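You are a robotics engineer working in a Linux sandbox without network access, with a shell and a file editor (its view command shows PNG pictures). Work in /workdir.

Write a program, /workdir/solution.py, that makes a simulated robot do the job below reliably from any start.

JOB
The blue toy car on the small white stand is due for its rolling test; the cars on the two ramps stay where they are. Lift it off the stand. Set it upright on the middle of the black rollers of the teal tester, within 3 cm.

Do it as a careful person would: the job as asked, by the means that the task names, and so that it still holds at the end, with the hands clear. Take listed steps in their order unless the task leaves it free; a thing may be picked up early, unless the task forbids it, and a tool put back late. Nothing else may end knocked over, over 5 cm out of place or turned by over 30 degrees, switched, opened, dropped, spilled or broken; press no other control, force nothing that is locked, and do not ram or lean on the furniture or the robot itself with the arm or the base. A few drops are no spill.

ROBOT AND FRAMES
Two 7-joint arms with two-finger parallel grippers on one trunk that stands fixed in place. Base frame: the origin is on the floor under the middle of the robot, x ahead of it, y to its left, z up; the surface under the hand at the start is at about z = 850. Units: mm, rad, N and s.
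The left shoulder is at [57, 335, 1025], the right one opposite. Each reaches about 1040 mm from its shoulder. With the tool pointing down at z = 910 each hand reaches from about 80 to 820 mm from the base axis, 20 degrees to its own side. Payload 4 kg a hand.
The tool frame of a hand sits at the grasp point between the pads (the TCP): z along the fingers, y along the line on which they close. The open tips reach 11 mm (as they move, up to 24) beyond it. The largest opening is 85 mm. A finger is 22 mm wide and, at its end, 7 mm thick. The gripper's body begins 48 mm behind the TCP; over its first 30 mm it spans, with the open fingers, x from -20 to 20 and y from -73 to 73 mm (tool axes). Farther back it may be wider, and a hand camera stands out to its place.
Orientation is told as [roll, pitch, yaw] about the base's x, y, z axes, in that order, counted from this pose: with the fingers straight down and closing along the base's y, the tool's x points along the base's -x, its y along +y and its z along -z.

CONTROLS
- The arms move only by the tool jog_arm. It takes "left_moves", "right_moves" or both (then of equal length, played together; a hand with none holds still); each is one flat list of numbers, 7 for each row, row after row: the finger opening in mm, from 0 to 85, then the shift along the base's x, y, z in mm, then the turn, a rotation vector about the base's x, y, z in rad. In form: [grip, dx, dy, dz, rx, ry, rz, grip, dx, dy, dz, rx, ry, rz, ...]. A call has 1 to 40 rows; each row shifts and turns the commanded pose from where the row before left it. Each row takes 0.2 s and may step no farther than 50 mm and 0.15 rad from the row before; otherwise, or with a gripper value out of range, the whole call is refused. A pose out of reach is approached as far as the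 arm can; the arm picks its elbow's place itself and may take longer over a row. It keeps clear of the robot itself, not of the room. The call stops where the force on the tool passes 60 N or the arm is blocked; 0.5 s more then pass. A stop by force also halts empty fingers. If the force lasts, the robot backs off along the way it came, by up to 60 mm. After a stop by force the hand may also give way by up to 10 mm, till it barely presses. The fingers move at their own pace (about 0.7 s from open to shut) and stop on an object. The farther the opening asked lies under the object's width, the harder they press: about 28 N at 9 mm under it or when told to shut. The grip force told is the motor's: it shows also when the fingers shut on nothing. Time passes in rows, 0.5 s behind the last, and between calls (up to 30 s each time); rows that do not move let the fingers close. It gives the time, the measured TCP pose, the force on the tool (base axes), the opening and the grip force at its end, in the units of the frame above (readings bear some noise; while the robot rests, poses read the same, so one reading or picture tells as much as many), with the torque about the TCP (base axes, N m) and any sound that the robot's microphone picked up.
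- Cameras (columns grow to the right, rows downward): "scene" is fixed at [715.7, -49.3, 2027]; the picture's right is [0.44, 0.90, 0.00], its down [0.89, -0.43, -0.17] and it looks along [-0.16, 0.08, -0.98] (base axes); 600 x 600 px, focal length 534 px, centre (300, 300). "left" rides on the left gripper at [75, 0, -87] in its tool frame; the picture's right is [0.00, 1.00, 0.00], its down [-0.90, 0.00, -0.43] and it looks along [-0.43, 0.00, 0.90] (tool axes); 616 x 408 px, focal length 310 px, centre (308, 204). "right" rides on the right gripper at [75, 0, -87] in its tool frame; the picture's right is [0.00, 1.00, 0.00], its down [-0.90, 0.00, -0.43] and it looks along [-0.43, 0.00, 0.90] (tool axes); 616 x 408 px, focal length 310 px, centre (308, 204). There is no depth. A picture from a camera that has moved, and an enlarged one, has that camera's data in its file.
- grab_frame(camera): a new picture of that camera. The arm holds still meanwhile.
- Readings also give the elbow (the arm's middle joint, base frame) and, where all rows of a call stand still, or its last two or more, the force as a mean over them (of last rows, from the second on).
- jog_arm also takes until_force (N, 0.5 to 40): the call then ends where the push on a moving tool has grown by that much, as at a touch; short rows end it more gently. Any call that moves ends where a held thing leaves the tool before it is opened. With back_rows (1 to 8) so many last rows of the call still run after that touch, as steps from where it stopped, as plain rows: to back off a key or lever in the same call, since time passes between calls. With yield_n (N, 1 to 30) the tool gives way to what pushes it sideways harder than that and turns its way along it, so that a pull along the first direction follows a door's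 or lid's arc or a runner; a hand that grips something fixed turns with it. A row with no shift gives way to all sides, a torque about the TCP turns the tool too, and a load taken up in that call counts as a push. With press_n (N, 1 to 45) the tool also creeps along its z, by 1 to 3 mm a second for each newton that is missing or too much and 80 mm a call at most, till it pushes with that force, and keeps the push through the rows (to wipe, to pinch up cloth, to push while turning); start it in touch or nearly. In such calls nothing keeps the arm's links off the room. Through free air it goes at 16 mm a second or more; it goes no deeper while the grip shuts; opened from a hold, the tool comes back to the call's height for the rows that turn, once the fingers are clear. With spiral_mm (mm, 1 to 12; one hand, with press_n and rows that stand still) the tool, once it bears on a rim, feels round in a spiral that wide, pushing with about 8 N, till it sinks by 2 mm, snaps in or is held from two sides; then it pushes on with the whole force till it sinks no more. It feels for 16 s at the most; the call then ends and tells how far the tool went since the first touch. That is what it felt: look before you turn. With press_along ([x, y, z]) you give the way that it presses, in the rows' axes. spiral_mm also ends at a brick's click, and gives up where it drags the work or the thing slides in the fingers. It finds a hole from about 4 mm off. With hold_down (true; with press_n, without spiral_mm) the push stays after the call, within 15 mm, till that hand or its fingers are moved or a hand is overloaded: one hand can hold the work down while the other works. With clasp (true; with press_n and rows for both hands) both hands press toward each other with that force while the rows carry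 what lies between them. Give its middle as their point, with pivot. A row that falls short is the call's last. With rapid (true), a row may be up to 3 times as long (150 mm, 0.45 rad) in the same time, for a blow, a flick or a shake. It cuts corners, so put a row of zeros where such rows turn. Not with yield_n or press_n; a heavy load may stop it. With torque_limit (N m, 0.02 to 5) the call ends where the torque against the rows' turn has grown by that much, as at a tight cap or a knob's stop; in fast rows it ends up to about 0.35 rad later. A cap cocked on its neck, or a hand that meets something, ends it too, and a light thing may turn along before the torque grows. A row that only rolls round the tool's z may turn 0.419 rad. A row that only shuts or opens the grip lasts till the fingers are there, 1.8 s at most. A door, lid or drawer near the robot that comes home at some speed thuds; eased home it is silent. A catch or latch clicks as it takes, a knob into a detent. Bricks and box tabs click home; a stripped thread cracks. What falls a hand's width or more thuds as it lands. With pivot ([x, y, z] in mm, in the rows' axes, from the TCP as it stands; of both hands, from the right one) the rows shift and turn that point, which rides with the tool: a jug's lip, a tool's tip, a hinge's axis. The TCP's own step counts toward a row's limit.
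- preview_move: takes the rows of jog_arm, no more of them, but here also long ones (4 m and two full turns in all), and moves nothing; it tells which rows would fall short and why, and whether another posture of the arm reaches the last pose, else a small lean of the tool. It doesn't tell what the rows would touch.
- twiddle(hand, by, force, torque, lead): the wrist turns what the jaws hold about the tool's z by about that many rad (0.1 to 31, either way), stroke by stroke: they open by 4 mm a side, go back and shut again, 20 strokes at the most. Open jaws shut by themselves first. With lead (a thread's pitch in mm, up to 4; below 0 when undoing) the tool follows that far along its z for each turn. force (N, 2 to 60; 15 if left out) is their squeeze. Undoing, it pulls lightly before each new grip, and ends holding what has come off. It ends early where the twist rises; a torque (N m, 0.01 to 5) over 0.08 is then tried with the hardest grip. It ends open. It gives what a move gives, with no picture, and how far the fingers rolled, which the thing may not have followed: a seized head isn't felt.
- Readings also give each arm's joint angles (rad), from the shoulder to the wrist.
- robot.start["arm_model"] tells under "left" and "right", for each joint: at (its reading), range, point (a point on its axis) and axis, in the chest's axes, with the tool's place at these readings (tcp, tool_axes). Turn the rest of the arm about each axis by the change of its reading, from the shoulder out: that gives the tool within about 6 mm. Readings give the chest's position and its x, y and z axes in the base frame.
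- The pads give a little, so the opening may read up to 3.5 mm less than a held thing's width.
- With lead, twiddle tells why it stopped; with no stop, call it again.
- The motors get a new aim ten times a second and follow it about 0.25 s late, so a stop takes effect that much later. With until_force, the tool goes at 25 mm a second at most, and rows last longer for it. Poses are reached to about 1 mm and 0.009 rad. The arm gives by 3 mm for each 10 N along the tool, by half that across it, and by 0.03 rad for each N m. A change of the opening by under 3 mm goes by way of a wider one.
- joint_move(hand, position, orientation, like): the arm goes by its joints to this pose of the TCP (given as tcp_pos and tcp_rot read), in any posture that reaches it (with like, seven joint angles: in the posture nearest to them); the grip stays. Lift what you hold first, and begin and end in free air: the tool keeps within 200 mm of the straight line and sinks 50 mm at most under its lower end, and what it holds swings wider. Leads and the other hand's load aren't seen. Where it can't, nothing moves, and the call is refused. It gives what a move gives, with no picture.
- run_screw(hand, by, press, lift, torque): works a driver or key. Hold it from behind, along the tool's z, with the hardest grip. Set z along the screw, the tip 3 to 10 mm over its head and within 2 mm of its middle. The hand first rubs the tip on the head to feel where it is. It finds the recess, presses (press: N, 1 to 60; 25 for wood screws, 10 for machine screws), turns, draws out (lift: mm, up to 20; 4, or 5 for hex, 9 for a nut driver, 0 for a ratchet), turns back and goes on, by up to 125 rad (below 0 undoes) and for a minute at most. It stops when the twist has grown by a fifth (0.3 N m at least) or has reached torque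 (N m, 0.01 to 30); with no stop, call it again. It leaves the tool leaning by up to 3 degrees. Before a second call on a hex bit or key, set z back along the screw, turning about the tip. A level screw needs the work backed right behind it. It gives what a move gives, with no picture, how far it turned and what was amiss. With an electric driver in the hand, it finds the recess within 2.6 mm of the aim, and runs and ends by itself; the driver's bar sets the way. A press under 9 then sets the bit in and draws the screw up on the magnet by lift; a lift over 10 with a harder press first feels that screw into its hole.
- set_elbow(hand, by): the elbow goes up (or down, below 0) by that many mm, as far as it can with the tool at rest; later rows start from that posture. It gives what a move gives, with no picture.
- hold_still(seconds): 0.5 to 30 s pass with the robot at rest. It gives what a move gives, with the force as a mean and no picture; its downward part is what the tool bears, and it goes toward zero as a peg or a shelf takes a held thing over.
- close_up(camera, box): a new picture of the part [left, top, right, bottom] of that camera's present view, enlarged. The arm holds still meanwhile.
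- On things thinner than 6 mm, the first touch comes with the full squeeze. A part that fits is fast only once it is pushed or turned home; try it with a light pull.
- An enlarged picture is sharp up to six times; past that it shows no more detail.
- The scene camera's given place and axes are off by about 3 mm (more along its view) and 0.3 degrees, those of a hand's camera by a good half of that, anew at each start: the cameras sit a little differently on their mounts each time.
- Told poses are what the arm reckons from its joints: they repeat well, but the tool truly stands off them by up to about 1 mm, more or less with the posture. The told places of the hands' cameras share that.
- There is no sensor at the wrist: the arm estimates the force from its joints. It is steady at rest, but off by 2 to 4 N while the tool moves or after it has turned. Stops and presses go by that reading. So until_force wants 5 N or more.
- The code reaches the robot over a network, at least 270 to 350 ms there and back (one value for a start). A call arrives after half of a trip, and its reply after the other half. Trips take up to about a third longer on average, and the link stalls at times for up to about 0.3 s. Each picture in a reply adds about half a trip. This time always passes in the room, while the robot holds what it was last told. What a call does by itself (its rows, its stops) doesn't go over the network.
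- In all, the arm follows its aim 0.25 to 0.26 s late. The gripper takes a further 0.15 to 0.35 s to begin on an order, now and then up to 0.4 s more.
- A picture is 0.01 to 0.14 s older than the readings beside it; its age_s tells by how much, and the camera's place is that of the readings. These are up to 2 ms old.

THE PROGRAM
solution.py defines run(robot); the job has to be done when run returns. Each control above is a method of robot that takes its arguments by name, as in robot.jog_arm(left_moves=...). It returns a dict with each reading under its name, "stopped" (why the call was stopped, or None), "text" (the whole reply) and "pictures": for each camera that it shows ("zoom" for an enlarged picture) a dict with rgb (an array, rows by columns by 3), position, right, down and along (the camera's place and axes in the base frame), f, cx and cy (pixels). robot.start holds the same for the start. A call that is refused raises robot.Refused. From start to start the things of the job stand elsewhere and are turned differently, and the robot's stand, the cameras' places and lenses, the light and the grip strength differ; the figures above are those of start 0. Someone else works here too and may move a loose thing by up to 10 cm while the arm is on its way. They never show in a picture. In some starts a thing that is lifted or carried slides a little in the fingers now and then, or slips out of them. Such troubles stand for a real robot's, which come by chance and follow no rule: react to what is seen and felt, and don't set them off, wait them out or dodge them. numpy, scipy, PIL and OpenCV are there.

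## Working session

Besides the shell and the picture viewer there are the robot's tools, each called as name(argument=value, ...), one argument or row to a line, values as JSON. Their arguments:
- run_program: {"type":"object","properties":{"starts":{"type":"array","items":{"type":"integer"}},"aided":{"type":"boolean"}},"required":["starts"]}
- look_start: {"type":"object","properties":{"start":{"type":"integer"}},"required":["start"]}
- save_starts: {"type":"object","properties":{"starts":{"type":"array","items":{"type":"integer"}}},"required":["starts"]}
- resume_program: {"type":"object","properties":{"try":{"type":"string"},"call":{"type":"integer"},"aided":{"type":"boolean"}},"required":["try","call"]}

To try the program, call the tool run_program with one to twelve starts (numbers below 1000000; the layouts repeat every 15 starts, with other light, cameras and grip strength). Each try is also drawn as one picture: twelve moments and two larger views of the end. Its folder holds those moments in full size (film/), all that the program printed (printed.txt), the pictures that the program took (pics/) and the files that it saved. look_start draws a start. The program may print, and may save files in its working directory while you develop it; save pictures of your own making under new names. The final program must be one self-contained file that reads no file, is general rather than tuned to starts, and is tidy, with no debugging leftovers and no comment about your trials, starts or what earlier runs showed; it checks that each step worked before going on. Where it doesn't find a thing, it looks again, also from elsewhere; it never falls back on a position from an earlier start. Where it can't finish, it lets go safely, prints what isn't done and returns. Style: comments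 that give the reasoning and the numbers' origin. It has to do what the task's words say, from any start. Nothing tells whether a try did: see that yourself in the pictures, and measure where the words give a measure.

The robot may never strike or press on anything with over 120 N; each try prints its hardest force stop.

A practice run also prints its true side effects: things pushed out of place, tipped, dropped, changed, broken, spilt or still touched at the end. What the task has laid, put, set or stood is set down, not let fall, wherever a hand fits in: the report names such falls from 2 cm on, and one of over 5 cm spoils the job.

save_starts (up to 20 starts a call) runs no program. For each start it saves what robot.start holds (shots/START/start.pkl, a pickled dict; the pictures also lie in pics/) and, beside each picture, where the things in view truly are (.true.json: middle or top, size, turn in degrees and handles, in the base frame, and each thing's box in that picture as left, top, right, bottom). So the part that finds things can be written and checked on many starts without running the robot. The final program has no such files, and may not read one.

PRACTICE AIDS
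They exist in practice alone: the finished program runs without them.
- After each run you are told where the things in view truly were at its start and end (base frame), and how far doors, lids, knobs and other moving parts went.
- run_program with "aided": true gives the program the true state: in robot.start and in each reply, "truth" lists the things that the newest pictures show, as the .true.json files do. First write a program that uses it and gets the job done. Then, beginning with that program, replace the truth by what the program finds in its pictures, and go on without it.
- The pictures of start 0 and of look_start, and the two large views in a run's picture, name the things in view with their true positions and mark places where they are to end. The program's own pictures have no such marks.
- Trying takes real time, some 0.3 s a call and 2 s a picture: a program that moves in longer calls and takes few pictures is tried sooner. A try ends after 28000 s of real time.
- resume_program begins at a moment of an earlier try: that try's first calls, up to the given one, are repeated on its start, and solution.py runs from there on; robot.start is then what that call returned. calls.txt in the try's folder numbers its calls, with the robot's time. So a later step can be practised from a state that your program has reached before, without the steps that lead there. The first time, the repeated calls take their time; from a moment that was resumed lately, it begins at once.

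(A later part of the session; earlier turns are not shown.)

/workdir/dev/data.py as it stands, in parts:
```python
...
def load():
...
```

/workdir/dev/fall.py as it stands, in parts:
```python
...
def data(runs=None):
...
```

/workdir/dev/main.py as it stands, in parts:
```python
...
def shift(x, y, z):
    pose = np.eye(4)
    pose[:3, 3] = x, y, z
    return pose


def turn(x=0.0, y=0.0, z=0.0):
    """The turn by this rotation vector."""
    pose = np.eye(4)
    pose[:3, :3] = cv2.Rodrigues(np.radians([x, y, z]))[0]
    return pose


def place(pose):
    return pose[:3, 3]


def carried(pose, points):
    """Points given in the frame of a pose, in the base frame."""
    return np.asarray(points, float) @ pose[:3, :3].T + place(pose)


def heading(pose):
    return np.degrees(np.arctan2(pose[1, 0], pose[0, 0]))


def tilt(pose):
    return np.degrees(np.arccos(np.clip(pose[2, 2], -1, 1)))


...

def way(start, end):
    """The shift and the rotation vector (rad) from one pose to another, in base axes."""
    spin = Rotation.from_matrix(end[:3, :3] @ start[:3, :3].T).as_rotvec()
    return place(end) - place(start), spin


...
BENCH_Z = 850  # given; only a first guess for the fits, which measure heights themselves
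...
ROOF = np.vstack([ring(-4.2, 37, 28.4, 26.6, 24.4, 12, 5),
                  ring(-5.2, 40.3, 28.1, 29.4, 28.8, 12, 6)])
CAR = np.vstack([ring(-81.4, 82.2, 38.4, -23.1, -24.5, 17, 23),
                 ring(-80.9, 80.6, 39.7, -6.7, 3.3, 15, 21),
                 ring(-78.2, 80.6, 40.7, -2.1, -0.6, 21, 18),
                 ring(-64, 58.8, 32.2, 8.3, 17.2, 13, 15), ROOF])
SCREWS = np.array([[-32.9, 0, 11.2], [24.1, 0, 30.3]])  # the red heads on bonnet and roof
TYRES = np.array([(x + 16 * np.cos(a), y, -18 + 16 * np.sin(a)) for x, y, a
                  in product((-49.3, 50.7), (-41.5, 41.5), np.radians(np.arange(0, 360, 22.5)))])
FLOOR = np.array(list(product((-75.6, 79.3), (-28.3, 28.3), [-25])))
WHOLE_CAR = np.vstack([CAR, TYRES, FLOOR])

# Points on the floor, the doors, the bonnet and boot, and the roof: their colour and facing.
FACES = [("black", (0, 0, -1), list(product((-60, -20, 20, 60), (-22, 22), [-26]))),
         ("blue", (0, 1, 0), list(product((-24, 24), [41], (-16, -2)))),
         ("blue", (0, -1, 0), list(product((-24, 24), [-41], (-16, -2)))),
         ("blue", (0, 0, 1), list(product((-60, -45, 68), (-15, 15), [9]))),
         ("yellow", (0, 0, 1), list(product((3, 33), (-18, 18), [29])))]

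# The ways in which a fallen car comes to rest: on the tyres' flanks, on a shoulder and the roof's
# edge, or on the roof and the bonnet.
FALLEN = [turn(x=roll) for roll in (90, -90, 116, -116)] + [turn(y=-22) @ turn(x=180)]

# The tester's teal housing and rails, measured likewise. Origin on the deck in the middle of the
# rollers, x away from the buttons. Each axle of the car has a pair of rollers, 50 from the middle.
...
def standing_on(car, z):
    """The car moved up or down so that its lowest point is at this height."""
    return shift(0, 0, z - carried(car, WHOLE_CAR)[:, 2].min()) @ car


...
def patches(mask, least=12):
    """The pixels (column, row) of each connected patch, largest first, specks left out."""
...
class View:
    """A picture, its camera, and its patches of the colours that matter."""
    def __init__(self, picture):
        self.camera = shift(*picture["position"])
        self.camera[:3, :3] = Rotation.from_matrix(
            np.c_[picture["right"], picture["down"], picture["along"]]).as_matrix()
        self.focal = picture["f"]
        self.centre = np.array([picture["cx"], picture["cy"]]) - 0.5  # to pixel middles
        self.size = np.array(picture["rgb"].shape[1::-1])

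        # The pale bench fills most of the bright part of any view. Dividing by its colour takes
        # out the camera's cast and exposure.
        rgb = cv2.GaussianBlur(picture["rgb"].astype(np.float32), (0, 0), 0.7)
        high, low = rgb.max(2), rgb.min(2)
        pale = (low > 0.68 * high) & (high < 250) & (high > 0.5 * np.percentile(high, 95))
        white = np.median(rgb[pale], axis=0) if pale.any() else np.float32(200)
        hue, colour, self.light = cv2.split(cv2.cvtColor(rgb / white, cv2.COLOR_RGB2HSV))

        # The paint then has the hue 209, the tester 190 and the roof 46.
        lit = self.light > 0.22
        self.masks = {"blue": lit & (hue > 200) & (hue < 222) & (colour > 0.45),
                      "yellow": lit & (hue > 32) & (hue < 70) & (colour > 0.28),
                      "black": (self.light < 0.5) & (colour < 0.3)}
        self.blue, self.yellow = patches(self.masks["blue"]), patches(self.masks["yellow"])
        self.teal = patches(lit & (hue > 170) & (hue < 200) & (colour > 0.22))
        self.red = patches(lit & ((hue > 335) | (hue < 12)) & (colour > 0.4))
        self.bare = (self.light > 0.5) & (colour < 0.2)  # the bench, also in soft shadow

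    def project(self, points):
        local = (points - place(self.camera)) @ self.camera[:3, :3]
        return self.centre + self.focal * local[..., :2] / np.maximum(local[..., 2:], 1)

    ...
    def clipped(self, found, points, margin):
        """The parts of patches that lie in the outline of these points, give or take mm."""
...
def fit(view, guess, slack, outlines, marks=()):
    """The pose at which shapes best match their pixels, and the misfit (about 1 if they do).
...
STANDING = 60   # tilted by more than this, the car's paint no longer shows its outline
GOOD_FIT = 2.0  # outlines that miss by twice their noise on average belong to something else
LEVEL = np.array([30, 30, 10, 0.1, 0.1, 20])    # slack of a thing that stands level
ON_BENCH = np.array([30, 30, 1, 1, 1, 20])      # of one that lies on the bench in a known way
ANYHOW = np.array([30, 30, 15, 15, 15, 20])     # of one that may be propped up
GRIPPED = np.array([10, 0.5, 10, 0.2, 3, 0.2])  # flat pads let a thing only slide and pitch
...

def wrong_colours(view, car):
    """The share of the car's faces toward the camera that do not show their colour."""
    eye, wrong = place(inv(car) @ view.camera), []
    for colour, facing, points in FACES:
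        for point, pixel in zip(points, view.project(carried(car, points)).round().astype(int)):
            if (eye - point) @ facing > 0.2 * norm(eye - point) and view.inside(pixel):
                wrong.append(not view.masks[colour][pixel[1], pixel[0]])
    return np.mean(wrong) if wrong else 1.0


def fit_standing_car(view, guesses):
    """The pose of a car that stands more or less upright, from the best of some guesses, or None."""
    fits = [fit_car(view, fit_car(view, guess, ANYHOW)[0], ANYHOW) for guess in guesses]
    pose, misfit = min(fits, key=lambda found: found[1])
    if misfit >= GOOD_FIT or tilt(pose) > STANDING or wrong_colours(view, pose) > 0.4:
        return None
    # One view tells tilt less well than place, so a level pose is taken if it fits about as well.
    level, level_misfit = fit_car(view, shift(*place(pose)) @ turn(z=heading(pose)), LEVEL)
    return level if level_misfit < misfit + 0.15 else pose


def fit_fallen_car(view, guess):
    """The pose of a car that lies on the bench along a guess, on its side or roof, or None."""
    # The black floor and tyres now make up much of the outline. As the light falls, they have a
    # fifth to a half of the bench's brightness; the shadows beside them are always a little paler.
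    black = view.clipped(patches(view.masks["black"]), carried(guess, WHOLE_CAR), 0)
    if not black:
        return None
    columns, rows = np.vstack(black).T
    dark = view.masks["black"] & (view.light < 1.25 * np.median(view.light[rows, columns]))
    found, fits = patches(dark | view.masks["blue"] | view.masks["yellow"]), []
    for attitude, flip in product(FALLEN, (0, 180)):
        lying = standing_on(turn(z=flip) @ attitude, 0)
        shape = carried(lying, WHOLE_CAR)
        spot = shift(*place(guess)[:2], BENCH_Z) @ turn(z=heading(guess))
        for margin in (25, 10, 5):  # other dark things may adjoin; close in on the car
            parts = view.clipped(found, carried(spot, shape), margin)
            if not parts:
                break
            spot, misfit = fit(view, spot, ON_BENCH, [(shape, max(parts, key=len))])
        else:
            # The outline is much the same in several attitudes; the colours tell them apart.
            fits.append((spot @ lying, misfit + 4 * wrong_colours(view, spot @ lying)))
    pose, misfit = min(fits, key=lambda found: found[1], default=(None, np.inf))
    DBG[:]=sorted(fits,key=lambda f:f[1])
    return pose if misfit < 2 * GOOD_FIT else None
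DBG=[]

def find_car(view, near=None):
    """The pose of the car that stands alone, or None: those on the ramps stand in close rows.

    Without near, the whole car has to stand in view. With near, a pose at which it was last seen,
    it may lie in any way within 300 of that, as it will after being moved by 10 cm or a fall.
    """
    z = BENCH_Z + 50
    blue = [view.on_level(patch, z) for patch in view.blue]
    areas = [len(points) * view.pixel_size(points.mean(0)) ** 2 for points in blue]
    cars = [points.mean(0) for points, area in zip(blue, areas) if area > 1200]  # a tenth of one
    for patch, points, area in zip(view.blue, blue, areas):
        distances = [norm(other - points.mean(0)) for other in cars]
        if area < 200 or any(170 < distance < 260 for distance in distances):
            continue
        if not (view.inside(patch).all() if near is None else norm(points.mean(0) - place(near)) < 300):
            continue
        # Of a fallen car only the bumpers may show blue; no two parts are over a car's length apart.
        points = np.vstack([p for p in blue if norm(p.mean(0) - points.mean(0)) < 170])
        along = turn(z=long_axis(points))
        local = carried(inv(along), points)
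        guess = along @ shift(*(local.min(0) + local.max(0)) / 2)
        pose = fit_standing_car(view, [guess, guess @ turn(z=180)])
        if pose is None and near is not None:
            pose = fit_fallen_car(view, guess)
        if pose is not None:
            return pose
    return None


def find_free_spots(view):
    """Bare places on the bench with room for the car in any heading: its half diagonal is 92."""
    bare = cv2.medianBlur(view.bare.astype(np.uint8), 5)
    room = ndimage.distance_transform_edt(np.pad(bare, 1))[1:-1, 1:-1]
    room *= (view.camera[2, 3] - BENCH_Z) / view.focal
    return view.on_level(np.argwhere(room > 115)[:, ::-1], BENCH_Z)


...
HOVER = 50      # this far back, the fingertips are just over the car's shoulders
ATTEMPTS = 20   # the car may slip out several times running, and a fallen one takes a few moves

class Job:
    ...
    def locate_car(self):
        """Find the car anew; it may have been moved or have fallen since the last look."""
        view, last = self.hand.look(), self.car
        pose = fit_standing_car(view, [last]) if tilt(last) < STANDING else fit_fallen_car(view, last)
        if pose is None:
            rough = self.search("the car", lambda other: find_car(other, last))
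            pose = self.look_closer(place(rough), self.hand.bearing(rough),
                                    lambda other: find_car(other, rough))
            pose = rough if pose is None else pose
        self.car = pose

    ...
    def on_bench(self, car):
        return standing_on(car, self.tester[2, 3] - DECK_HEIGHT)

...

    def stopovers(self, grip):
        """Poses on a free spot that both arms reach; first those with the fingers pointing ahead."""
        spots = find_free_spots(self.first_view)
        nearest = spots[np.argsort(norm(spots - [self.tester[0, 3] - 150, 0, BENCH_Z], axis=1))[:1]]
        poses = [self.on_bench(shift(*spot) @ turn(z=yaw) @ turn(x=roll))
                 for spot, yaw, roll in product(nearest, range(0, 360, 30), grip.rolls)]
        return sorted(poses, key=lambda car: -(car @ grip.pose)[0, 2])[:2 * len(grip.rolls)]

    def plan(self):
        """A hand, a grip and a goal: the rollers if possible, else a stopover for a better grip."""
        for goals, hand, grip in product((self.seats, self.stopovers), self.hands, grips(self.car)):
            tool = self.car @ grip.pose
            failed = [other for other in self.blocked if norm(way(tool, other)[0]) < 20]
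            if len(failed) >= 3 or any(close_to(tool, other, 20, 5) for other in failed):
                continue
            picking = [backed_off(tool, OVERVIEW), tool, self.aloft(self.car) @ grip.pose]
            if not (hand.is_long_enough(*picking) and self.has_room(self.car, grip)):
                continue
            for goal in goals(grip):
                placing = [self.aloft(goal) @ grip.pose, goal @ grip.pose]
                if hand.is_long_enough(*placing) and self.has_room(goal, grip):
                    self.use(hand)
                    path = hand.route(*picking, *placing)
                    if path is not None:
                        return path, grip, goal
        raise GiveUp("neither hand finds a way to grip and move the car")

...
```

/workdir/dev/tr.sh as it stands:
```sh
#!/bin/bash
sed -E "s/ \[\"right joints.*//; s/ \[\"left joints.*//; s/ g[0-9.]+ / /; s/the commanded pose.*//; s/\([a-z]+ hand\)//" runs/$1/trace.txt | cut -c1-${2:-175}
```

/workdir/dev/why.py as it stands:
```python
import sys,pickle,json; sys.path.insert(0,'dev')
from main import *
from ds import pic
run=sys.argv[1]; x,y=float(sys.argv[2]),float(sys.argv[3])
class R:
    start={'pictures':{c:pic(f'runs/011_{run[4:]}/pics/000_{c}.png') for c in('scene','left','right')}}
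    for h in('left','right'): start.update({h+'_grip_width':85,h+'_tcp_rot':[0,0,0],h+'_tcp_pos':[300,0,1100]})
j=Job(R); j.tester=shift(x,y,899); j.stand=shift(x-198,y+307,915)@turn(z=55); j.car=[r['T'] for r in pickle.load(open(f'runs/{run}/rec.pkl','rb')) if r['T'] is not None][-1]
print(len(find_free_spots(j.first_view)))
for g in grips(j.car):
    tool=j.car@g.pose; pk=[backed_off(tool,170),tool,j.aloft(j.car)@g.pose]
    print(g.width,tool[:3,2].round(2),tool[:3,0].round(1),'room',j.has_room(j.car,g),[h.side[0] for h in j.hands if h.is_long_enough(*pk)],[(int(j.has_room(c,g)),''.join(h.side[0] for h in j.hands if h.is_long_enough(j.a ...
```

```bash
cd /workdir && sed -i "s#runs/011_{run\[4:\]}#runs/{run}#" dev/why.py && grep measure_tester runs/014_start4[02]/trace.txt && python dev/why.py 014_start40 785 -165; python dev/why.py 014_start42 785 -115; dev/tr.sh 014_start40 230 | tail -12
```

```text
runs/014_start40/trace.txt:  measure_tester:  [837.1, -214.5, 897.9] h-0.1 t0.1[ 2.2 -1.1 -1.6]
runs/014_start42/trace.txt:  measure_tester:  [786.3, -116.5, 897.2] h-0.4 t0.2[ 0.7 -0.2 -2.7]
26222
56 [-0.12 -0.62 -0.78] [-0.6  0.7 -0.4] room True [] [(1, 'rl'), (1, 'rl')]
56 [-0.01 -0.73 -0.69] [-0.6  0.6 -0.6] room True [] [(1, 'rl'), (1, 'rl')]
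56 [-0.26 -0.43 -0.86] [-0.5  0.8 -0.2] room True [] [(1, 'rl'), (1, 'rl')]
56 [-0.57  0.27 -0.78] [ 0.2 -0.9 -0.4] room True [] [(1, 'rl'), (1, 'rl')]
56 [-0.6   0.42 -0.69] [ 0.1 -0.8 -0.6] room False [] [(1, 'rl'), (0, 'rl')]
56 [-0.5   0.03 -0.87] [ 0.3 -0.9 -0.2] room True [] [(1, 'rl'), (1, 'rl')]
56 [-0.4 -0.2 -0.9] [-0.5  0.9 -0. ] room True [] [(1, 'rl'), (1, 'rl')]
56 [-0.12 -0.62 -0.78] [ 0.6 -0.7  0.4] room True [] [(1, 'rl'), (1, 'rl')]
56 [-0.01 -0.73 -0.69] [ 0.6 -0.6  0.6] room True [] [(1, 'rl'), (1, 'rl')]
56 [-0.26 -0.43 -0.86] [ 0.5 -0.8  0.2] room True [] [(1, 'rl'), (1, 'rl')]
56 [-0.57  0.27 -0.78] [-0.2  0.9  0.4] room True [] [(1, 'rl'), (1, 'rl')]
56 [-0.6   0.42 -0.69] [-0.1  0.8  0.6] room True [] [(1, 'rl'), (1, 'rl')]
56 [-0.5   0.03 -0.87] [-0.3  0.9  0.2] room True [] [(1, 'rl'), (1, 'rl')]
56 [-0.4 -0.2 -0.9] [ 0.5 -0.9  0. ] room True [] [(1, 'rl'), (1, 'rl')]
57672
56 [-0.17 -0.61 -0.78] [-0.5  0.7 -0.4] room True [] [(1, 'rl'), (1, 'rl')]
56 [-0.07 -0.72 -0.69] [-0.5  0.6 -0.6] room True [] [(1, 'rl'), (1, 'rl')]
56 [-0.3  -0.4  -0.87] [-0.5  0.9 -0.2] room True [] [(1, 'rl'), (1, 'rl')]
56 [-0.54  0.32 -0.78] [ 0.1 -0.9 -0.4] room True [] [(1, 'rl'), (1, 'rl')]
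56 [-0.55  0.47 -0.69] [ 0.  -0.8 -0.6] room False [] [(1, 'rl'), (1, 'rl')]
56 [-0.49  0.08 -0.87] [ 0.3 -0.9 -0.2] room True [] [(1, 'rl'), (1, 'rl')]
56 [-0.41 -0.16 -0.9 ] [-0.4  0.9  0. ] room True [] [(1, 'rl'), (1, 'rl')]
56 [-0.17 -0.61 -0.78] [ 0.5 -0.7  0.4] room True [] [(1, 'rl'), (1, 'rl')]
56 [-0.07 -0.72 -0.69] [ 0.5 -0.6  0.6] room True [] [(1, 'rl'), (1, 'rl')]
56 [-0.3  -0.4  -0.87] [ 0.5 -0.9  0.2] room True [] [(1, 'rl'), (1, 'rl')]
56 [-0.54  0.32 -0.78] [-0.1  0.9  0.4] room True [] [(1, 'rl'), (1, 'rl')]
56 [-0.55  0.47 -0.69] [-0.   0.8  0.6] room True [] [(1, 'rl'), (1, 'rl')]
56 [-0.49  0.08 -0.87] [-0.3  0.9  0.2] room True [] [(1, 'rl'), (1, 'rl')]
56 [-0.41 -0.16 -0.9 ] [ 0.4 -0.9 -0. ] room True [] [(1, 'rl'), (1, 'rl')]
61 98.0 r [795.8, -84.2, 898.4] [-0.002, -0.632, 0.288] F[0.2, -0.9, 0.0] w85.2 q[-0.0, 1.0, -0.8, 1.2, 1.2, 0.7, 2.4] 
62 99.9 r [795.6, -84.1, 898.3] [-0.004, -0.634, 0.288] F[0.6, -1.5, -1.4] w81.6 q[-0.0, 1.0, -0.8, 1.2, 1.2, 0.7, 2.4] 
63 101.5 r [794.9, -84.1, 984.9] [-0.002, -0.632, 0.288] F[-1.4, -1.5, -4.4] w81.6 q[-0.0, 0.9, -0.9, 1.1, 1.1, 0.9, 2.5] 
64 105.5 r [751.4, -11.2, 988.3] [0.853, -0.173, -1.243] F[1.5, 4.2, -0.2] w81.6 q[0.3, 0.7, -0.4, 1.4, 1.3, 0.5, 0.4] 
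65 110.3 r [752.3, -10.2, 903.1] [0.863, -0.177, -1.242] F[1.4, 0.4, 3.4] w81.6 q[0.4, 0.8, -0.2, 1.5, 1.7, 0.4, -0.0] 
66 111.6 r [752.2, -10.2, 903.0] [0.867, -0.176, -1.243] F[-1.8, -0.5, 6.4] w81.6 q[0.4, 0.8, -0.2, 1.5, 1.7, 0.4, -0.1] 
67 113.6 r [752.2, -10.1, 902.7] [0.867, -0.176, -1.243] F[-0.6, 0.2, -1.5] w85.2 q[0.4, 0.8, -0.2, 1.5, 1.7, 0.4, -0.1] 
68 116.0 r [638.0, -31.5, 991.1] [0.856, -0.176, -1.239] F[-1.6, 1.4, -2.1] w85.2 q[0.4, 0.5, -0.3, 1.8, 1.6, 0.5, 0.0] 
69 truth [([752.0, -8.0, 888.0], 117.0, 116)]
71 122.1 r [658.4, -53.5, 1090.3] [-0.004, -0.258, 0.438] F[-2.4, -2.9, -1.9] w85.2 q[0.1, 0.9, -1.1, 0.7, 0.8, 1.6, 2.8] 
72 truth [([752.0, -8.0, 888.0], 117.0, 116)]
  locate_car:  [751.9, -7.9, 887.9] h-62.9 t116.4
```

View /workdir/runs/014_start40/film.png

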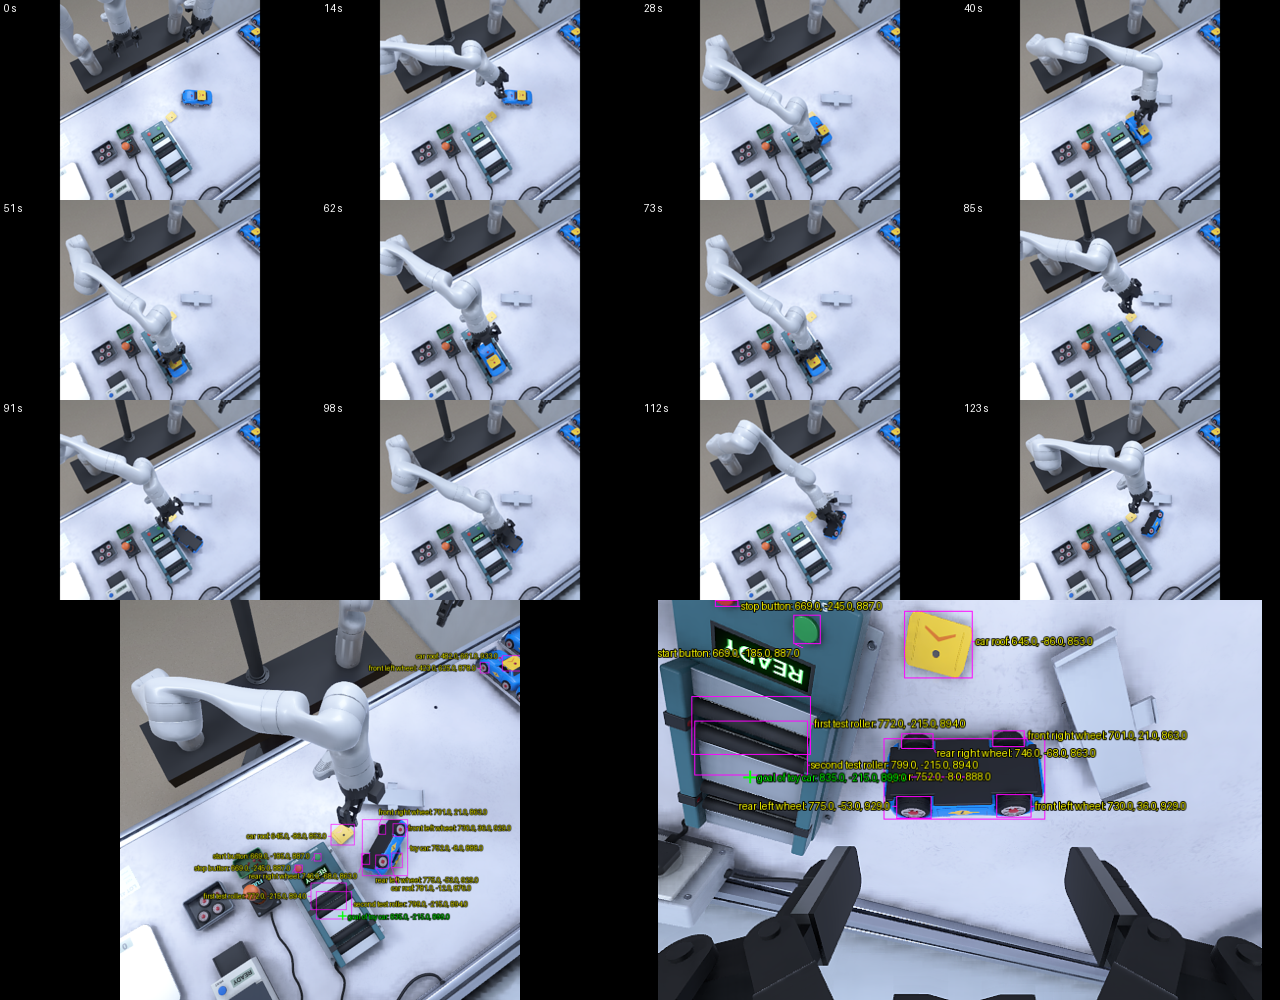

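```bash
cd /workdir && python - <<'E'
s=open('dev/main.py').read()
a=s.index('def fit_fallen_car'); b=s.index('def find_car')
s=s[:a]+'''def fit_fallen_car(view, guesses):
    """The pose of a car that lies on its side or roof, from the best of some guesses, or None."""
    # The black floor and tyres now make up much of the outline. As the light falls, they have a
    # fifth to a half of the bench's brightness; the shadows beside them are always a little paler.
    black = view.clipped(patches(view.masks["black"]), carried(guesses[0], WHOLE_CAR), 0)
    if not black:
        return None
    columns, rows = np.vstack(black).T
    dark = view.masks["black"] & (view.light < K[0] * np.median(view.light[rows, columns]))
    found, fits = patches(dark | view.masks["blue"] | view.masks["yellow"]), []
    for guess in guesses:
        spot = shift(*place(guess)) @ turn(z=heading(guess))
        lying = inv(spot) @ guess
        shape = carried(lying, WHOLE_CAR)
        for margin in K[1]:  # other dark things may adjoin, so close in on the car
            parts = view.clipped(found, carried(spot, shape), margin)
            if not parts:
                break
            spot, misfit = fit(view, spot, ON_BENCH, [(shape, K[2](parts))])
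        else:
            # The outline is much the same in several attitudes; the colours tell them apart.
            fits.append((spot @ lying, misfit + 4 * wrong_colours(view, spot @ lying)))
    pose, misfit = min(fits, key=lambda found: found[1], default=(None, np.inf))
    DBG[:]=sorted(fits,key=lambda f:f[1])
    return pose if misfit < 2 * GOOD_FIT else None
DBG=[]; K=[1.25,(25,10,5),lambda parts:max(parts, key=len)]

'''+s[b:]
s=s.replace('''            pose = fit_fallen_car(view, guess)
''','''            pose = fit_fallen_car(view, [standing_on(guess @ turn(z=flip) @ attitude, BENCH_Z)
                                         for attitude, flip in product(FALLEN, (0, 180))])
''')
s=s.replace('''        pose = fit_standing_car(view, [last]) if tilt(last) < STANDING else fit_fallen_car(view, last)
''','''        pose = (fit_standing_car if tilt(last) < STANDING else fit_fallen_car)(view, [last])
''')
a=s.index('    def stopovers'); b=s.index('    def plan')
s=s[:a]+'''    def stopovers(self, grip):
        """Poses on a free spot that both arms reach; first those in line with the tester."""
        spots = find_free_spots(self.first_view)
        nearest = spots[np.argsort(norm(spots - COMMON_REACH, axis=1))[:1]]
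        return [self.on_bench(shift(*spot) @ turn(z=heading(self.tester) + yaw + flip) @ turn(x=roll))
                for spot, yaw, flip, roll
                in product(nearest, (0, 30, -30, 60, -60), (0, 180), grip.rolls)]

'''+s[b:]
s=s.replace('''ATTEMPTS = 20 ''','''COMMON_REACH = (560, 0, BENCH_Z)  # both arms get here with the tool upright or leant to any side
ATTEMPTS = 20 ''')
open('dev/main.py','w').write(s)
E
cat > dev/fall3.py <<'E'
from fall import *
from multiprocessing import Pool
def err(T,p): return 'FAIL' if p is None else f"{place(inv(T)@p)} {np.degrees(norm(way(T,p)[1])):.0f}d"
D=data([f'runs/{a}/rec.pkl' for a in sys.argv[2:]])
def ok(T,p,kind):
    if p is None: return False
    d=place(p)-place(T); ax=np.degrees(np.arccos(abs(p[:3,1]@T[:3,1]))); up=p[:3,2]@T[:3,2]>.7
    across=abs(d@T[:3,1]) if tilt(T)>140 else abs(d@T[:3,2])
    if kind[0]=='d' and int(kind[1:])<100: return norm(d)<7 and ax<7 and up and across<(1.5 if tilt(T)>140 else 5)
    return norm(d)<13 and ax<10 and up
def one(i):
    name,kind,v,T,r=D[i]; main.DBG[:]=[]
    p=find_car(v,shift(40,-80,60)@T) if kind in('scene','look') else fit_fallen_car(v,[shift(3,-3,0)@T])
    return ok(T,p,kind),f"{name} {kind} t{tilt(T):.0f} {err(T,p)} | "+' '.join(f"{m:.1f}({np.degrees(norm(way(T,q)[1])):.0f}d)" for q,m in main.DBG[:3])
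for var in sys.argv[1].split('|'):
    exec(var)
    with Pool(2) as P: R=P.map(one,range(len(D)))
    print(var,sum(g for g,l in R),len(R))
    for g,l in R:
        if not g: print('  ',l)
E
export OMP_NUM_THREADS=1 OPENBLAS_NUM_THREADS=1; timeout 550 python dev/fall3.py "K[0]=1.25|K[0]=1.4|K[1]=(20,8,3)|ON_BENCH[2:5]=.3"
```

```text
K[0]=1.25 31 36
   013_36:7 d153 t116 [ -5.5  -0.5 -15.6] 7d | 3.1(7d)
   013_36:10 d65 t116 FAIL | 5.3(4d)
   014_42:24 look t174 [-9.6  1.5 -9.8] 180d | 2.2(180d) 3.4(89d) 4.0(164d)
   014_42:25 d188 t174 [-27.2   8.7  -7.3] 13d | 4.0(13d)
   014_42:27 d68 t174 FAIL | 4.4(8d)
K[0]=1.4 30 36
   013_36:7 d153 t116 [ -8.9  -3.  -12.5] 3d | 3.6(3d)
   013_36:10 d65 t116 FAIL | 5.1(4d)
   014_40:15 look t159 [ -9.4   3.3 -12.8] 178d | 1.5(178d) 1.6(3d) 4.0(167d)
   014_40:18 d70 t159 [-10.5  21.4 -16.7] 21d | 3.8(21d)
   014_42:24 look t174 [-9.7  1.6 -9.9] 179d | 2.2(179d) 3.5(89d) 4.0(164d)
   014_42:25 d188 t174 [-27.1   8.9  -7.4] 13d | 4.0(13d)
K[1]=(20,8,3) 28 36
   013_36:7 d153 t116 [ -8.8  -3.6 -10.3] 4d | 1.6(4d)
   013_36:8 d183 t116 [ -6.7 -10.3   6.6] 11d | 1.9(11d)
   013_36:9 scene t116 [ 1.7 -6.1  4. ] 178d | 2.0(178d) 2.0(179d) 2.0(1d)
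   013_36:10 d65 t116 FAIL | 4.9(4d)
   014_40:15 look t159 [-10.5   3.3 -11.7] 178d | 1.2(178d) 1.5(3d) 2.9(58d)
   014_40:18 d70 t159 [ -8.8  18.1 -12.6] 17d | 3.5(17d)
   014_42:24 look t174 [-12.5   2.1  -9.1] 179d | 1.2(179d) 2.8(89d) 3.4(164d)
   014_42:25 d188 t174 [-21.7   7.7  -5.5] 11d | 3.7(11d)multiprocessing.pool.RemoteTraceback: 
"""
Traceback (most recent call last):
  File "/workdir/dev/fall3.py", line 13, in one
    p=find_car(v,shift(40,-80,60)@T) if kind in('scene','look') else fit_fallen_car(v,[shift(3,-3,0)@T])
                                                                     ~~~~~~~~~~~~~~^^^^^^^^^^^^^^^^^^^^^
  File "/workdir/dev/main.py", line 377, in fit_fallen_car
    spot, misfit = fit(view, spot, ON_BENCH, [(shape, K[2](parts))])
                   ~~~^^^^^^^^^^^^^^^^^^^^^^^^^^^^^^^^^^^^^^^^^^^^^^
  File "/workdir/dev/main.py", line 263, in fit
    by = optimize.least_squares(residuals, np.zeros(6), x_scale=slack, args=[8], max_nfev=30).x
         ~~~~~~~~~~~~~~~~~~~~~~^^^^^^^^^^^^^^^^^^^^^^^^^^^^^^^^^^^^^^^^^^^^^^^^^^^^^^^^^^^^^^
ValueError: `x_scale` must be 'jac' or array_like with positive numbers.
"""

The above exception was the direct cause of the following exception:

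Traceback (most recent call last):
  File "/workdir/dev/fall3.py", line 17, in <module>
    with Pool(2) as P: R=P.map(one,range(len(D)))
                         ~~~~~^^^^^^^^^^^^^^^^^^^
ValueError: `x_scale` must be 'jac' or array_like with positive numbers.
```

```bash
cd /workdir && cp dev/main.py dev/main_v3.py && python - <<'E'
s=open('dev/main.py').read()
a=s.index('TYRES = np.array'); b=s.index('# The ways in which a fallen car')
s=s[:a]+'''FLOOR = np.array(list(product((-75.6, 79.3), (-28.3, 28.3), [-25])))
SILLS = np.array(list(product((-29, 30), (-38, 38), [-25])))
TYRE = np.array([(16 * np.cos(a), y, 16 * np.sin(a))
                 for y, a in product((-4.5, 4.5), np.radians(np.arange(0, 360, 22.5)))])

# Each part with its colour and the side from which it shows in front of the body.
BLUE, YELLOW, BLACK = 1, 2, 3
PARTS = [(CAR, BLUE, (0, 0, 0)), (ROOF, YELLOW, (0, 0, 1)),
         (FLOOR, BLACK, (0, 0, -1)), (SILLS, BLACK, (0, 0, -1))]
PARTS += [(TYRE + (x, 37 * side, -18), BLACK, (0, side, -1))
          for x, side in product((-49.3, 50.7), (-1, 1))]
WHOLE_CAR = np.vstack([shape for shape, _, _ in PARTS])

'''+s[b:]
a=s.index('        self.masks = {'); b=s.index('        self.teal = ')
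s=s[:a]+'''        blue = lit & (hue > 200) & (hue < 222) & (colour > 0.45)
        yellow = lit & (hue > 32) & (hue < 70) & (colour > 0.28)
        black = (self.light < 0.5) & (colour < 0.3)
        self.colours = np.select([blue, yellow, black], [BLUE, YELLOW, BLACK]).astype(np.uint8)
        self.blue, self.yellow = patches(blue), patches(yellow)
'''+s[b:]
a=s.index('def wrong_colours'); b=s.index('def fit_standing_car')
s=s[:a]+'''def compare(view, car):
    """Draw the car at a pose: how many pixels it covers, and which share has the right colour."""
    eye, drawn = place(inv(car) @ view.camera), np.zeros_like(view.colours)
    for shape, colour, _ in sorted(PARTS, key=lambda part: (eye - part[0].mean(0)) @ part[2]):
        hull = cv2.convexHull((16 * view.project(carried(car, shape))).astype(np.int32))
        cv2.fillConvexPoly(drawn, hull, colour, shift=4)  # in sixteenths of a pixel
    covered = np.count_nonzero(drawn)
    return covered, np.count_nonzero((drawn > 0) & (drawn == view.colours)) / max(covered, 1)


'''+s[b:]
s=s.replace("wrong_colours(view, pose) > 0.4","compare(view, pose)[1] < 0.55")
a=s.index('def fit_fallen_car'); b=s.index('def find_car')
s=s[:a]+'''def fit_fallen_car(view, guesses):
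    """The pose of a car that lies on its side or roof, from the best of some guesses, or None.

    Its outline is now largely black and runs into shadows. So each guess is slid and turned on
    the bench until the right pixels outnumber the wrong ones by most.
    """
    def slid(guess, by):
        return shift(*(place(guess) + (*by[:2], 0))) @ turn(z=by[2]) @ shift(*-place(guess)) @ guess

    def cost(pose):
        covered, right = compare(view, pose)
        return covered * (K[0] - right)

    def settle(guess, step):
        options = {"initial_simplex": step * np.eye(4, 3), "xatol": step / 20, "fatol": np.inf}
        return slid(guess, optimize.minimize(lambda by: cost(slid(guess, by)), np.zeros(3),
                                             method="Nelder-Mead", options=options).x)

    rough=[settle(guess, 20) for guess in guesses]
    pose = settle(min(rough, key=cost), 4)
    DBG[:]=[(p,100*compare(view,p)[1]) for p in sorted(rough,key=cost)]
    return pose if compare(view, pose)[1] > 0.55 else None
DBG=[]; K=[.5]

'''+s[b:]
open('dev/main.py','w').write(s)
E
export OMP_NUM_THREADS=1 OPENBLAS_NUM_THREADS=1; sed -i "s/if not g: print('  ',l)/if not g or 'ALL' in var: print('  ' if g else ' !',l)/" dev/fall3.py;  time timeout 550 python dev/fall3.py "ALL=1"
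```

```text
ALL=1 35 36
   012_36:1 scene t158 [-3.8  3.4 -3.5] 1d | 68.0(2d) 62.5(173d) 55.9(68d)
   013_36:1 scene t158 [-3.2  4.3 -3.2] 1d | 69.1(2d) 63.3(174d) 56.7(68d)
   013_36:2 d188 t158 [-0.7 -0.3 -0.3] 0d | 84.6(0d)
   013_36:3 scene t158 [-3.8  3.6 -3.5] 2d | 70.0(2d) 64.3(174d) 57.2(171d)
   013_36:4 d68 t158 [-0.5 -0.3 -0.2] 0d | 81.3(1d)
   013_36:7 d153 t116 [-3.   2.4 -4.9] 4d | 85.5(4d)
   013_36:8 d183 t116 [ 5.9  2.1 -4.1] 1d | 72.1(1d)
   013_36:9 scene t116 [ 2.1  1.6 -3.8] 1d | 66.1(1d) 65.3(178d) 63.7(27d)
 ! 013_36:10 d65 t116 [ 6.7  2.4 -4.7] 2d | 74.9(2d)
   014_40:13 d278 t159 [-0.4 -1.4 -0.2] 0d | 85.8(0d)
   014_40:14 scene t159 [-1.   4.8 -2.4] 1d | 79.2(1d) 75.3(173d) 63.3(172d)
   014_40:15 look t159 [-0.2 -0.3 -2.1] 1d | 85.6(1d) 68.9(180d) 64.9(66d)
   014_40:16 d190 t159 [ 1.2 -0.3  0.5] 0d | 86.3(0d)
   014_40:17 scene t159 [-0.8  4.8 -2.3] 1d | 79.1(1d) 75.4(172d) 62.9(172d)
   014_40:18 d70 t159 [-1.1  0.6 -0.4] 0d | 86.4(0d)
   014_40:19 d156 t116 [-1.4  1.6 -3.1] 1d | 88.1(1d)
   014_40:20 look t116 [-0.1  0.7 -2. ] 1d | 84.9(1d) 84.0(180d) 74.1(26d)
   014_41:4 d289 t116 [-1.7  0.9 -1.8] 2d | 80.4(2d)
   014_41:5 scene t116 [-7.1 -0.5  0.3] 0d | 78.5(2d) 76.5(179d) 66.2(26d)
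   014_41:6 look t116 [ 0.2 -0.1 -0.4] 1d | 75.5(1d) 71.9(180d) 58.1(26d)
   014_41:7 d185 t116 [ 2.7  0.8 -1.7] 2d | 66.1(2d)
   014_41:8 scene t116 [-7.1 -0.4  0.3] 0d | 78.3(0d) 76.8(180d) 66.0(26d)
   014_41:9 d67 t116 [ 4.7  1.  -2.1] 2d | 69.9(1d)
   014_42:23 scene t174 [-12.4   1.6  -2.9] 174d | 77.8(174d) 78.9(17d) 64.3(177d)
   014_42:24 look t174 [ 8.8  2.1 -0.9] 16d | 78.9(16d) 72.0(180d) 63.6(65d)
   014_42:25 d188 t174 [-1.1  0.6 -0.1] 0d | 86.4(1d)
   014_42:26 scene t174 [-12.4   1.3  -3. ] 174d | 77.8(175d) 79.6(17d) 65.5(177d)
   014_42:27 d68 t174 [-2.3 -0.  -0.2] 1d | 84.3(1d)
   014_42:28 d162 t116 [-3.4  1.6 -3.2] 1d | 86.8(1d)
   014_42:29 look t116 [ 1.4  1.2 -2.8] 180d | 86.1(180d) 85.9(1d) 74.2(178d)
   014_43:31 d278 t116 [ 1.7 -0.5 -1.1] 1d | 71.4(1d)
   014_43:32 scene t116 [ 1.1 -2.2 -4.9] 0d | 75.3(0d) 73.2(179d) 63.0(27d)
   014_43:33 look t116 [-0.1  0.1 -0.2] 1d | 72.2(1d) 68.7(180d) 55.1(26d)
   014_43:34 d186 t116 [ 3.  -1.3 -2.7] 2d | 64.5(2d)
   014_43:35 scene t116 [ 1.1 -2.4 -5.3] 0d | 73.6(0d) 70.5(180d) 59.9(26d)
   014_43:36 d65 t116 [ 4.4 -0.9 -1.8] 1d | 67.9(1d)
real	0m7.599s
user	0m10.683s
sys	0m0.240s
```

```bash
cd /workdir && cat dev/ds.py dev/ev.py dev/offline.py
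```

```text
import sys,pickle,json,glob,re,os; sys.path.insert(0,'dev')
from main import *
from PIL import Image
def pic(f):
    j=json.load(open(f[:-3]+'json')); j['rgb']=np.array(Image.open(f).convert('RGB')); return j
class Fake:
    def grab_frame(s,camera): return s.next
def views(run):
    """(call, width, View, tool pose) of each right-hand picture of a traced run"""
    W={int(l.split()[0]):float(re.search(r' w([\d.]+) ',l)[1]) for l in open(run+'/trace.txt') if re.match(r'\d+ [\d.]+ r ',l)}
    calls=[int(l.split()[0]) for l in open(run+'/calls.txt') if 'grab_frame' in l]
    fs=[f for f in sorted(glob.glob(run+'/pics/*.png')) if not os.path.basename(f).startswith('000')]
    R=Fake(); R.start={'right_grip_width':85.2,'right_tcp_rot':[0,0,0],'right_tcp_pos':[0,0,0],'right_joint angles':[0]*7,'pictures':{'right':pic(run+'/pics/000_right.png')}}
    h=Hand(R,'right'); out=[]
    for c,f in zip(calls,fs):
        if 'right' not in f: continue
        h.width=W[max(k for k in W if k<c)]; R.next={'pictures':{'right':pic(f)}}; v=h.look(); v.file=f; out.append((c,h.width,v,h.pose))
    return out
if __name__=='__main__':
    D=[]
    L={30:(637,92),31:(587,192),32:(587,142),33:(637,142),34:(637,192),35:(587,142),36:(587,142),37:(637,192)}
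    for run in sorted(glob.glob('runs/006*')+glob.glob('runs/008*')):
        s=int(run[-2:]); C=shift(*L[s],915)@turn(z=55); T=shift(L[s][0]+198,L[s][1]-307,899); V=views(run); gripped=False
        for i,(c,w,v,tool) in enumerate(V):
            if i==0: D.append((run,'tester',v,T,tool)); continue
            if w<84:
                gripped=True
                if s not in(32,33): D.append((run,'held',v,tool@inv(shift(0,0,-6.8)@leaning(30)),tool))
            elif norm(place(tool@shift(0,0,110))-place(C))<75: D.append((run,'far' if tool[2,3]>1000 else 'hover',v,C,tool))
            elif i==len(V)-1 and s!=31: D.append((run,'end',v,T@shift(0.5,0,35),tool))
            else:
                p=find_car(v,tool@shift(0,0,150))
                if p is not None: D.append((run,'benchfar' if tool[2,3]>1000 else 'benchhover',v,shift(p[0,3],p[1,3],885)@turn(z=heading(p)),tool))
    for f in sorted(glob.glob('runs/004*/explore.pkl')):
        o=pickle.load(open(f,'rb')); R=Fake(); R.start=o[0]; h=Hand(R,'right')
        for r in o[1:]:
            R.next=r; h.width=r['state']['right_grip_width']; v=h.look()
            if r['tag']=='tester': T=shift(*[t for t in o[0]['truth'] if t['name']=='tester rollers'][0]['top'])
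            else: c=[t for t in r['truth'] if t['name']=='toy car'][0]; T=shift(*c['centre'])@turn(z=c['yaw']+90)
            if r['tag']=='tester' or (r['tag']!='down' and c['tilt']==0): D.append((f[:-12],{'car':'far4','hover':'hover4','end':'end4','tester':'tester4'}.get(r['tag'],'held4'),v,T,h.pose))
    pickle.dump(D,open('dev/D.pkl','wb'))
    import collections; print(collections.Counter(d[1] for d in D))
import sys,pickle; sys.path.insert(0,'dev')
from main import *
import main
np.set_printoptions(suppress=True,precision=1,linewidth=200)
res={}
for run,tag,v,T,tool in pickle.load(open('dev/D.pkl','rb')):
    if tag.startswith('tester'):
        p=fit_tester(v,T@shift(8,-8,8)@turn(z=2))
        if p is None: print('FAIL',run,tag); continue
        m=fit(v,p,LEVEL,[(TESTER,np.vstack(v.within(v.teal,carried(p,TESTER),10)))])[1]
    elif tag.startswith('held'):
        v.blue,v.yellow=(v.clipped(f,np.vstack([carried(T,CAR),carried(shift(*tool[:3,2]*20)@T,CAR)]),4) for f in(v.blue,v.yellow)); p,m=fit_car(v,fit_car(v,T,GRIPPED)[0],GRIPPED)
    else: p,m=fit_car(v,fit_car(v,T@shift(3,-3,3)@turn(z=2),ANYHOW)[0],ANYHOW)
    e=inv(T)@p; res.setdefault(tag,[]).append(np.r_[place(e),np.degrees(way(np.eye(4),e)[1]),m*10])
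for k,a in res.items(): a=np.array(a); print(f"{k:10s}{len(a):3d}",a.mean(0),a.std(0),'max misfit',a[:,6].max().round()/10)
import sys,pickle,json,time,glob; sys.path.insert(0,'.')
from solution import *
np.set_printoptions(suppress=True,precision=1,linewidth=200)
E=[]
for f in sorted(glob.glob('shots/*/start.pkl')):
    d=pickle.load(open(f,'rb')); T=json.load(open(f.replace('start.pkl','pics/000_scene.true.json')))['things']
    t=time.process_time(); v=View(d['pictures']['scene']); a=find_tester(v); b=find_car(v); t=time.process_time()-t
    if a is None or b is None: print(f,'FAIL',a is None,b is None); continue
    E.append(np.r_[place(a)-T[1]['top'],heading(a),place(b)-T[0]['centre'],heading(b)-55,tilt(b),t])
E=np.array(E); print(len(E),'mean',E.mean(0),'\nmax',np.abs(E).max(0))
```

```bash
cd /workdir && export OMP_NUM_THREADS=1 OPENBLAS_NUM_THREADS=1; python dev/ds.py && cat > dev/cmp.py <<'E'
from fall import *
res={}
for run,tag,v,T,tool in pickle.load(open('dev/D.pkl','rb')):
    if tag.startswith(('tester','held')): continue
    g=shift(*place(T))@turn(z=heading(T)); main.DBG[:]=[]
    fit_fallen_car(v,[standing_on(g@turn(z=f)@a,850) for a,f in product(FALLEN,(0,180))])
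    res.setdefault(tag,[]).append((100*compare(v,T)[1],main.DBG[0][1],fit_standing_car(v,[T@shift(3,3,0)]) is not None))
for f in sorted(glob.glob('shots/*/start.pkl')):
    v=View(pickle.load(open(f,'rb'))['pictures']['scene']); T=find_car(v)
    if T is None: print('FAIL',f); continue
    fit_fallen_car(v,[standing_on(T@turn(z=f)@a,850) for a,f in product(FALLEN,(0,180))])
    res.setdefault('scene',[]).append((100*compare(v,T)[1],main.DBG[0][1],1))
for k,a in res.items(): a=np.array(a); print(k,len(a),a.min(0),a.max(0))
E
python dev/cmp.py
```

```text
Counter({'held4': 27, 'held': 15, 'benchfar': 15, 'hover': 14, 'benchhover': 13, 'tester': 10, 'far': 10, 'end': 9, 'tester4': 6, 'far4': 6, 'hover4': 6, 'end4': 6})
far 10 [83.3 59.2  1. ] [85.7 62.3  1. ]
hover 14 [79.8 67.   1. ] [83.3 72.1  1. ]
end 9 [84.5 59.4  1. ] [87.8 64.8  1. ]
benchfar 15 [80.4 53.9  1. ] [86.6 82.3  1. ]
benchhover 13 [82.  58.7  1. ] [83.6 62.8  1. ]
far4 6 [82.5 60.5  1. ] [86.  61.1  1. ]
hover4 6 [81.5 64.8  1. ] [84.4 68.5  1. ]
end4 6 [85.2 63.4  1. ] [88.3 64.4  1. ]
scene 20 [74.  44.1  1. ] [87.1 56.4  1. ]
```

```bash
cd /workdir && export OMP_NUM_THREADS=1 OPENBLAS_NUM_THREADS=1; python - <<'E'
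s=open('dev/main.py').read()
a=s.index('def fit_fallen_car'); b=s.index('def find_car')
s=s[:a]+'''def fit_fallen_car(view, guess):
    """The pose of a car that lies on the bench along a guess, on its side or roof, or None.

    Its outline is then largely black and runs into shadows. So the car is drawn in each attitude
    instead, and slid about until the right pixels outnumber the wrong ones by most.
    """
    def slid(pose, by):
        return shift(*by[:2], 0) @ turned_in_place(pose, by[2])

    def cost(pose):
        covered, share = compare(view, pose)
        return covered * (0.5 - share)

    def settle(pose, step):
        options = {"initial_simplex": step * np.eye(4, 3), "xatol": step / 20, "fatol": np.inf}
        return slid(pose, optimize.minimize(lambda by: cost(slid(pose, by)), np.zeros(3),
                                            method="Nelder-Mead", options=options).x)

    rough = [settle(standing_on(guess @ turn(z=flip) @ attitude, BENCH_Z), 20)
             for attitude, flip in product(AT_REST, (0, 180))]
    pose = settle(min(rough, key=cost), 4)
    DBG[:]=[(p,100*compare(view,p)[1]) for p in sorted(rough,key=cost)]
    return pose if tilt(pose) > STANDING and compare(view, pose)[1] > ALIKE else None
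DBG=[]

'''+s[b:]
s=s.replace('''            pose = fit_fallen_car(view, [standing_on(guess @ turn(z=flip) @ attitude, BENCH_Z)
                                         for attitude, flip in product(FALLEN, (0, 180))])
''','''            pose = fit_fallen_car(view, guess)
''')
s=s.replace('''        pose = (fit_standing_car if tilt(last) < STANDING else fit_fallen_car)(view, [last])
''','''        pose = fit_standing_car(view, [last]) if tilt(last) < STANDING else find_car(view, last)
''')
s=s.replace('''def way(start, end):''','''def turned_in_place(pose, yaw):
    return shift(*place(pose)) @ turn(z=yaw) @ shift(*-place(pose)) @ pose


def way(start, end):''')
a=s.index('# The ways in which a fallen car'); b=s.index("# The tester's teal housing")
s=s[:a]+'''# The ways in which the car comes to rest: on its wheels, on the tyres' flanks, on a shoulder and
# the roof's edge, or on the roof and the bonnet.
AT_REST = [turn(x=roll) for roll in (0, 90, -90, 116, -116)] + [turn(y=-22) @ turn(x=180)]

'''+s[b:]
s=s.replace("compare(view, pose)[1] < 0.55","compare(view, pose)[1] < ALIKE")
s=s.replace('''LEVEL = np.array''','''ALIKE = 0.6     # windows, hubs and lamps are not drawn; they take up to a third of the pixels
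LEVEL = np.array''')
s=s.replace('''ON_BENCH = np.array([30, 30, 1, 1, 1, 20])      # of one that lies on the bench in a known way
''','')
open('dev/main.py','w').write(s)
E
sed -i "s/else fit_fallen_car(v,\[shift(3,-3,0)@T\])/else find_car(v,T)/" dev/fall3.py; time python dev/fall3.py "ALL=1" | grep -v "scene\|look"
```

```text
ALL=1 29 36
   013_36:2 d188 t158 [-1.4 -0.6 -2.5] 0d | 82.9(1d) 69.0(66d) 68.2(67d)
 ! 013_36:4 d68 t158 FAIL | 
   013_36:7 d153 t116 [-3.6  2.3 -5.1] 3d | 86.1(3d) 85.6(179d) 83.4(28d)
   013_36:8 d183 t116 [ 6.   1.9 -4.3] 1d | 72.5(1d) 68.3(179d) 58.5(26d)
 ! 013_36:10 d65 t116 [ 6.6  1.8 -4.2] 2d | 75.3(3d) 74.7(178d) 67.2(27d)
   014_40:13 d278 t159 [ 0.  -1.3 -2. ] 1d | 84.8(1d) 65.9(66d) 64.5(66d)
   014_40:16 d190 t159 [ 0.6 -0.6 -1.8] 1d | 84.7(1d) 67.9(67d) 68.0(67d)
 ! 014_40:18 d70 t159 FAIL | 
   014_40:19 d156 t116 [ 2.   1.3 -3.1] 180d | 89.6(180d) 89.8(180d) 88.0(1d)
   014_41:4 d289 t116 [-1.6  0.6 -2. ] 2d | 79.8(3d) 79.0(180d) 66.7(27d)
   014_41:7 d185 t116 [ 2.9  0.6 -1.8] 2d | 66.1(2d) 60.6(180d) 49.6(26d)
 ! 014_41:9 d67 t116 [  5.5   5.6 -11.9] 10d | 69.9(9d) 64.0(180d) 57.8(28d)
 ! 014_42:25 d188 t174 [14.8  0.9 -0.3] 16d | 80.2(16d) 65.8(68d) 65.0(68d)
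 ! 014_42:27 d68 t174 [16.1  0.4 -0.1] 16d | 80.4(16d) 66.1(126d) 64.6(84d)
   014_42:28 d162 t116 [ 0.5  1.4 -3.2] 179d | 87.6(179d) 86.7(2d) 78.4(28d)
   014_43:31 d278 t116 [ 1.1 -0.4 -1.3] 1d | 71.4(1d) 66.5(180d) 54.1(27d)
   014_43:34 d186 t116 [ 2.4 -1.2 -2.9] 2d | 64.2(2d) 59.3(180d) 46.4(143d)
 ! 014_43:36 d65 t116 [  4.7  -5.2 -10.9] 9d | 67.5(9d) 63.1(176d) 55.2(28d)
real	0m12.821s
user	0m21.182s
sys	0m0.204s
```

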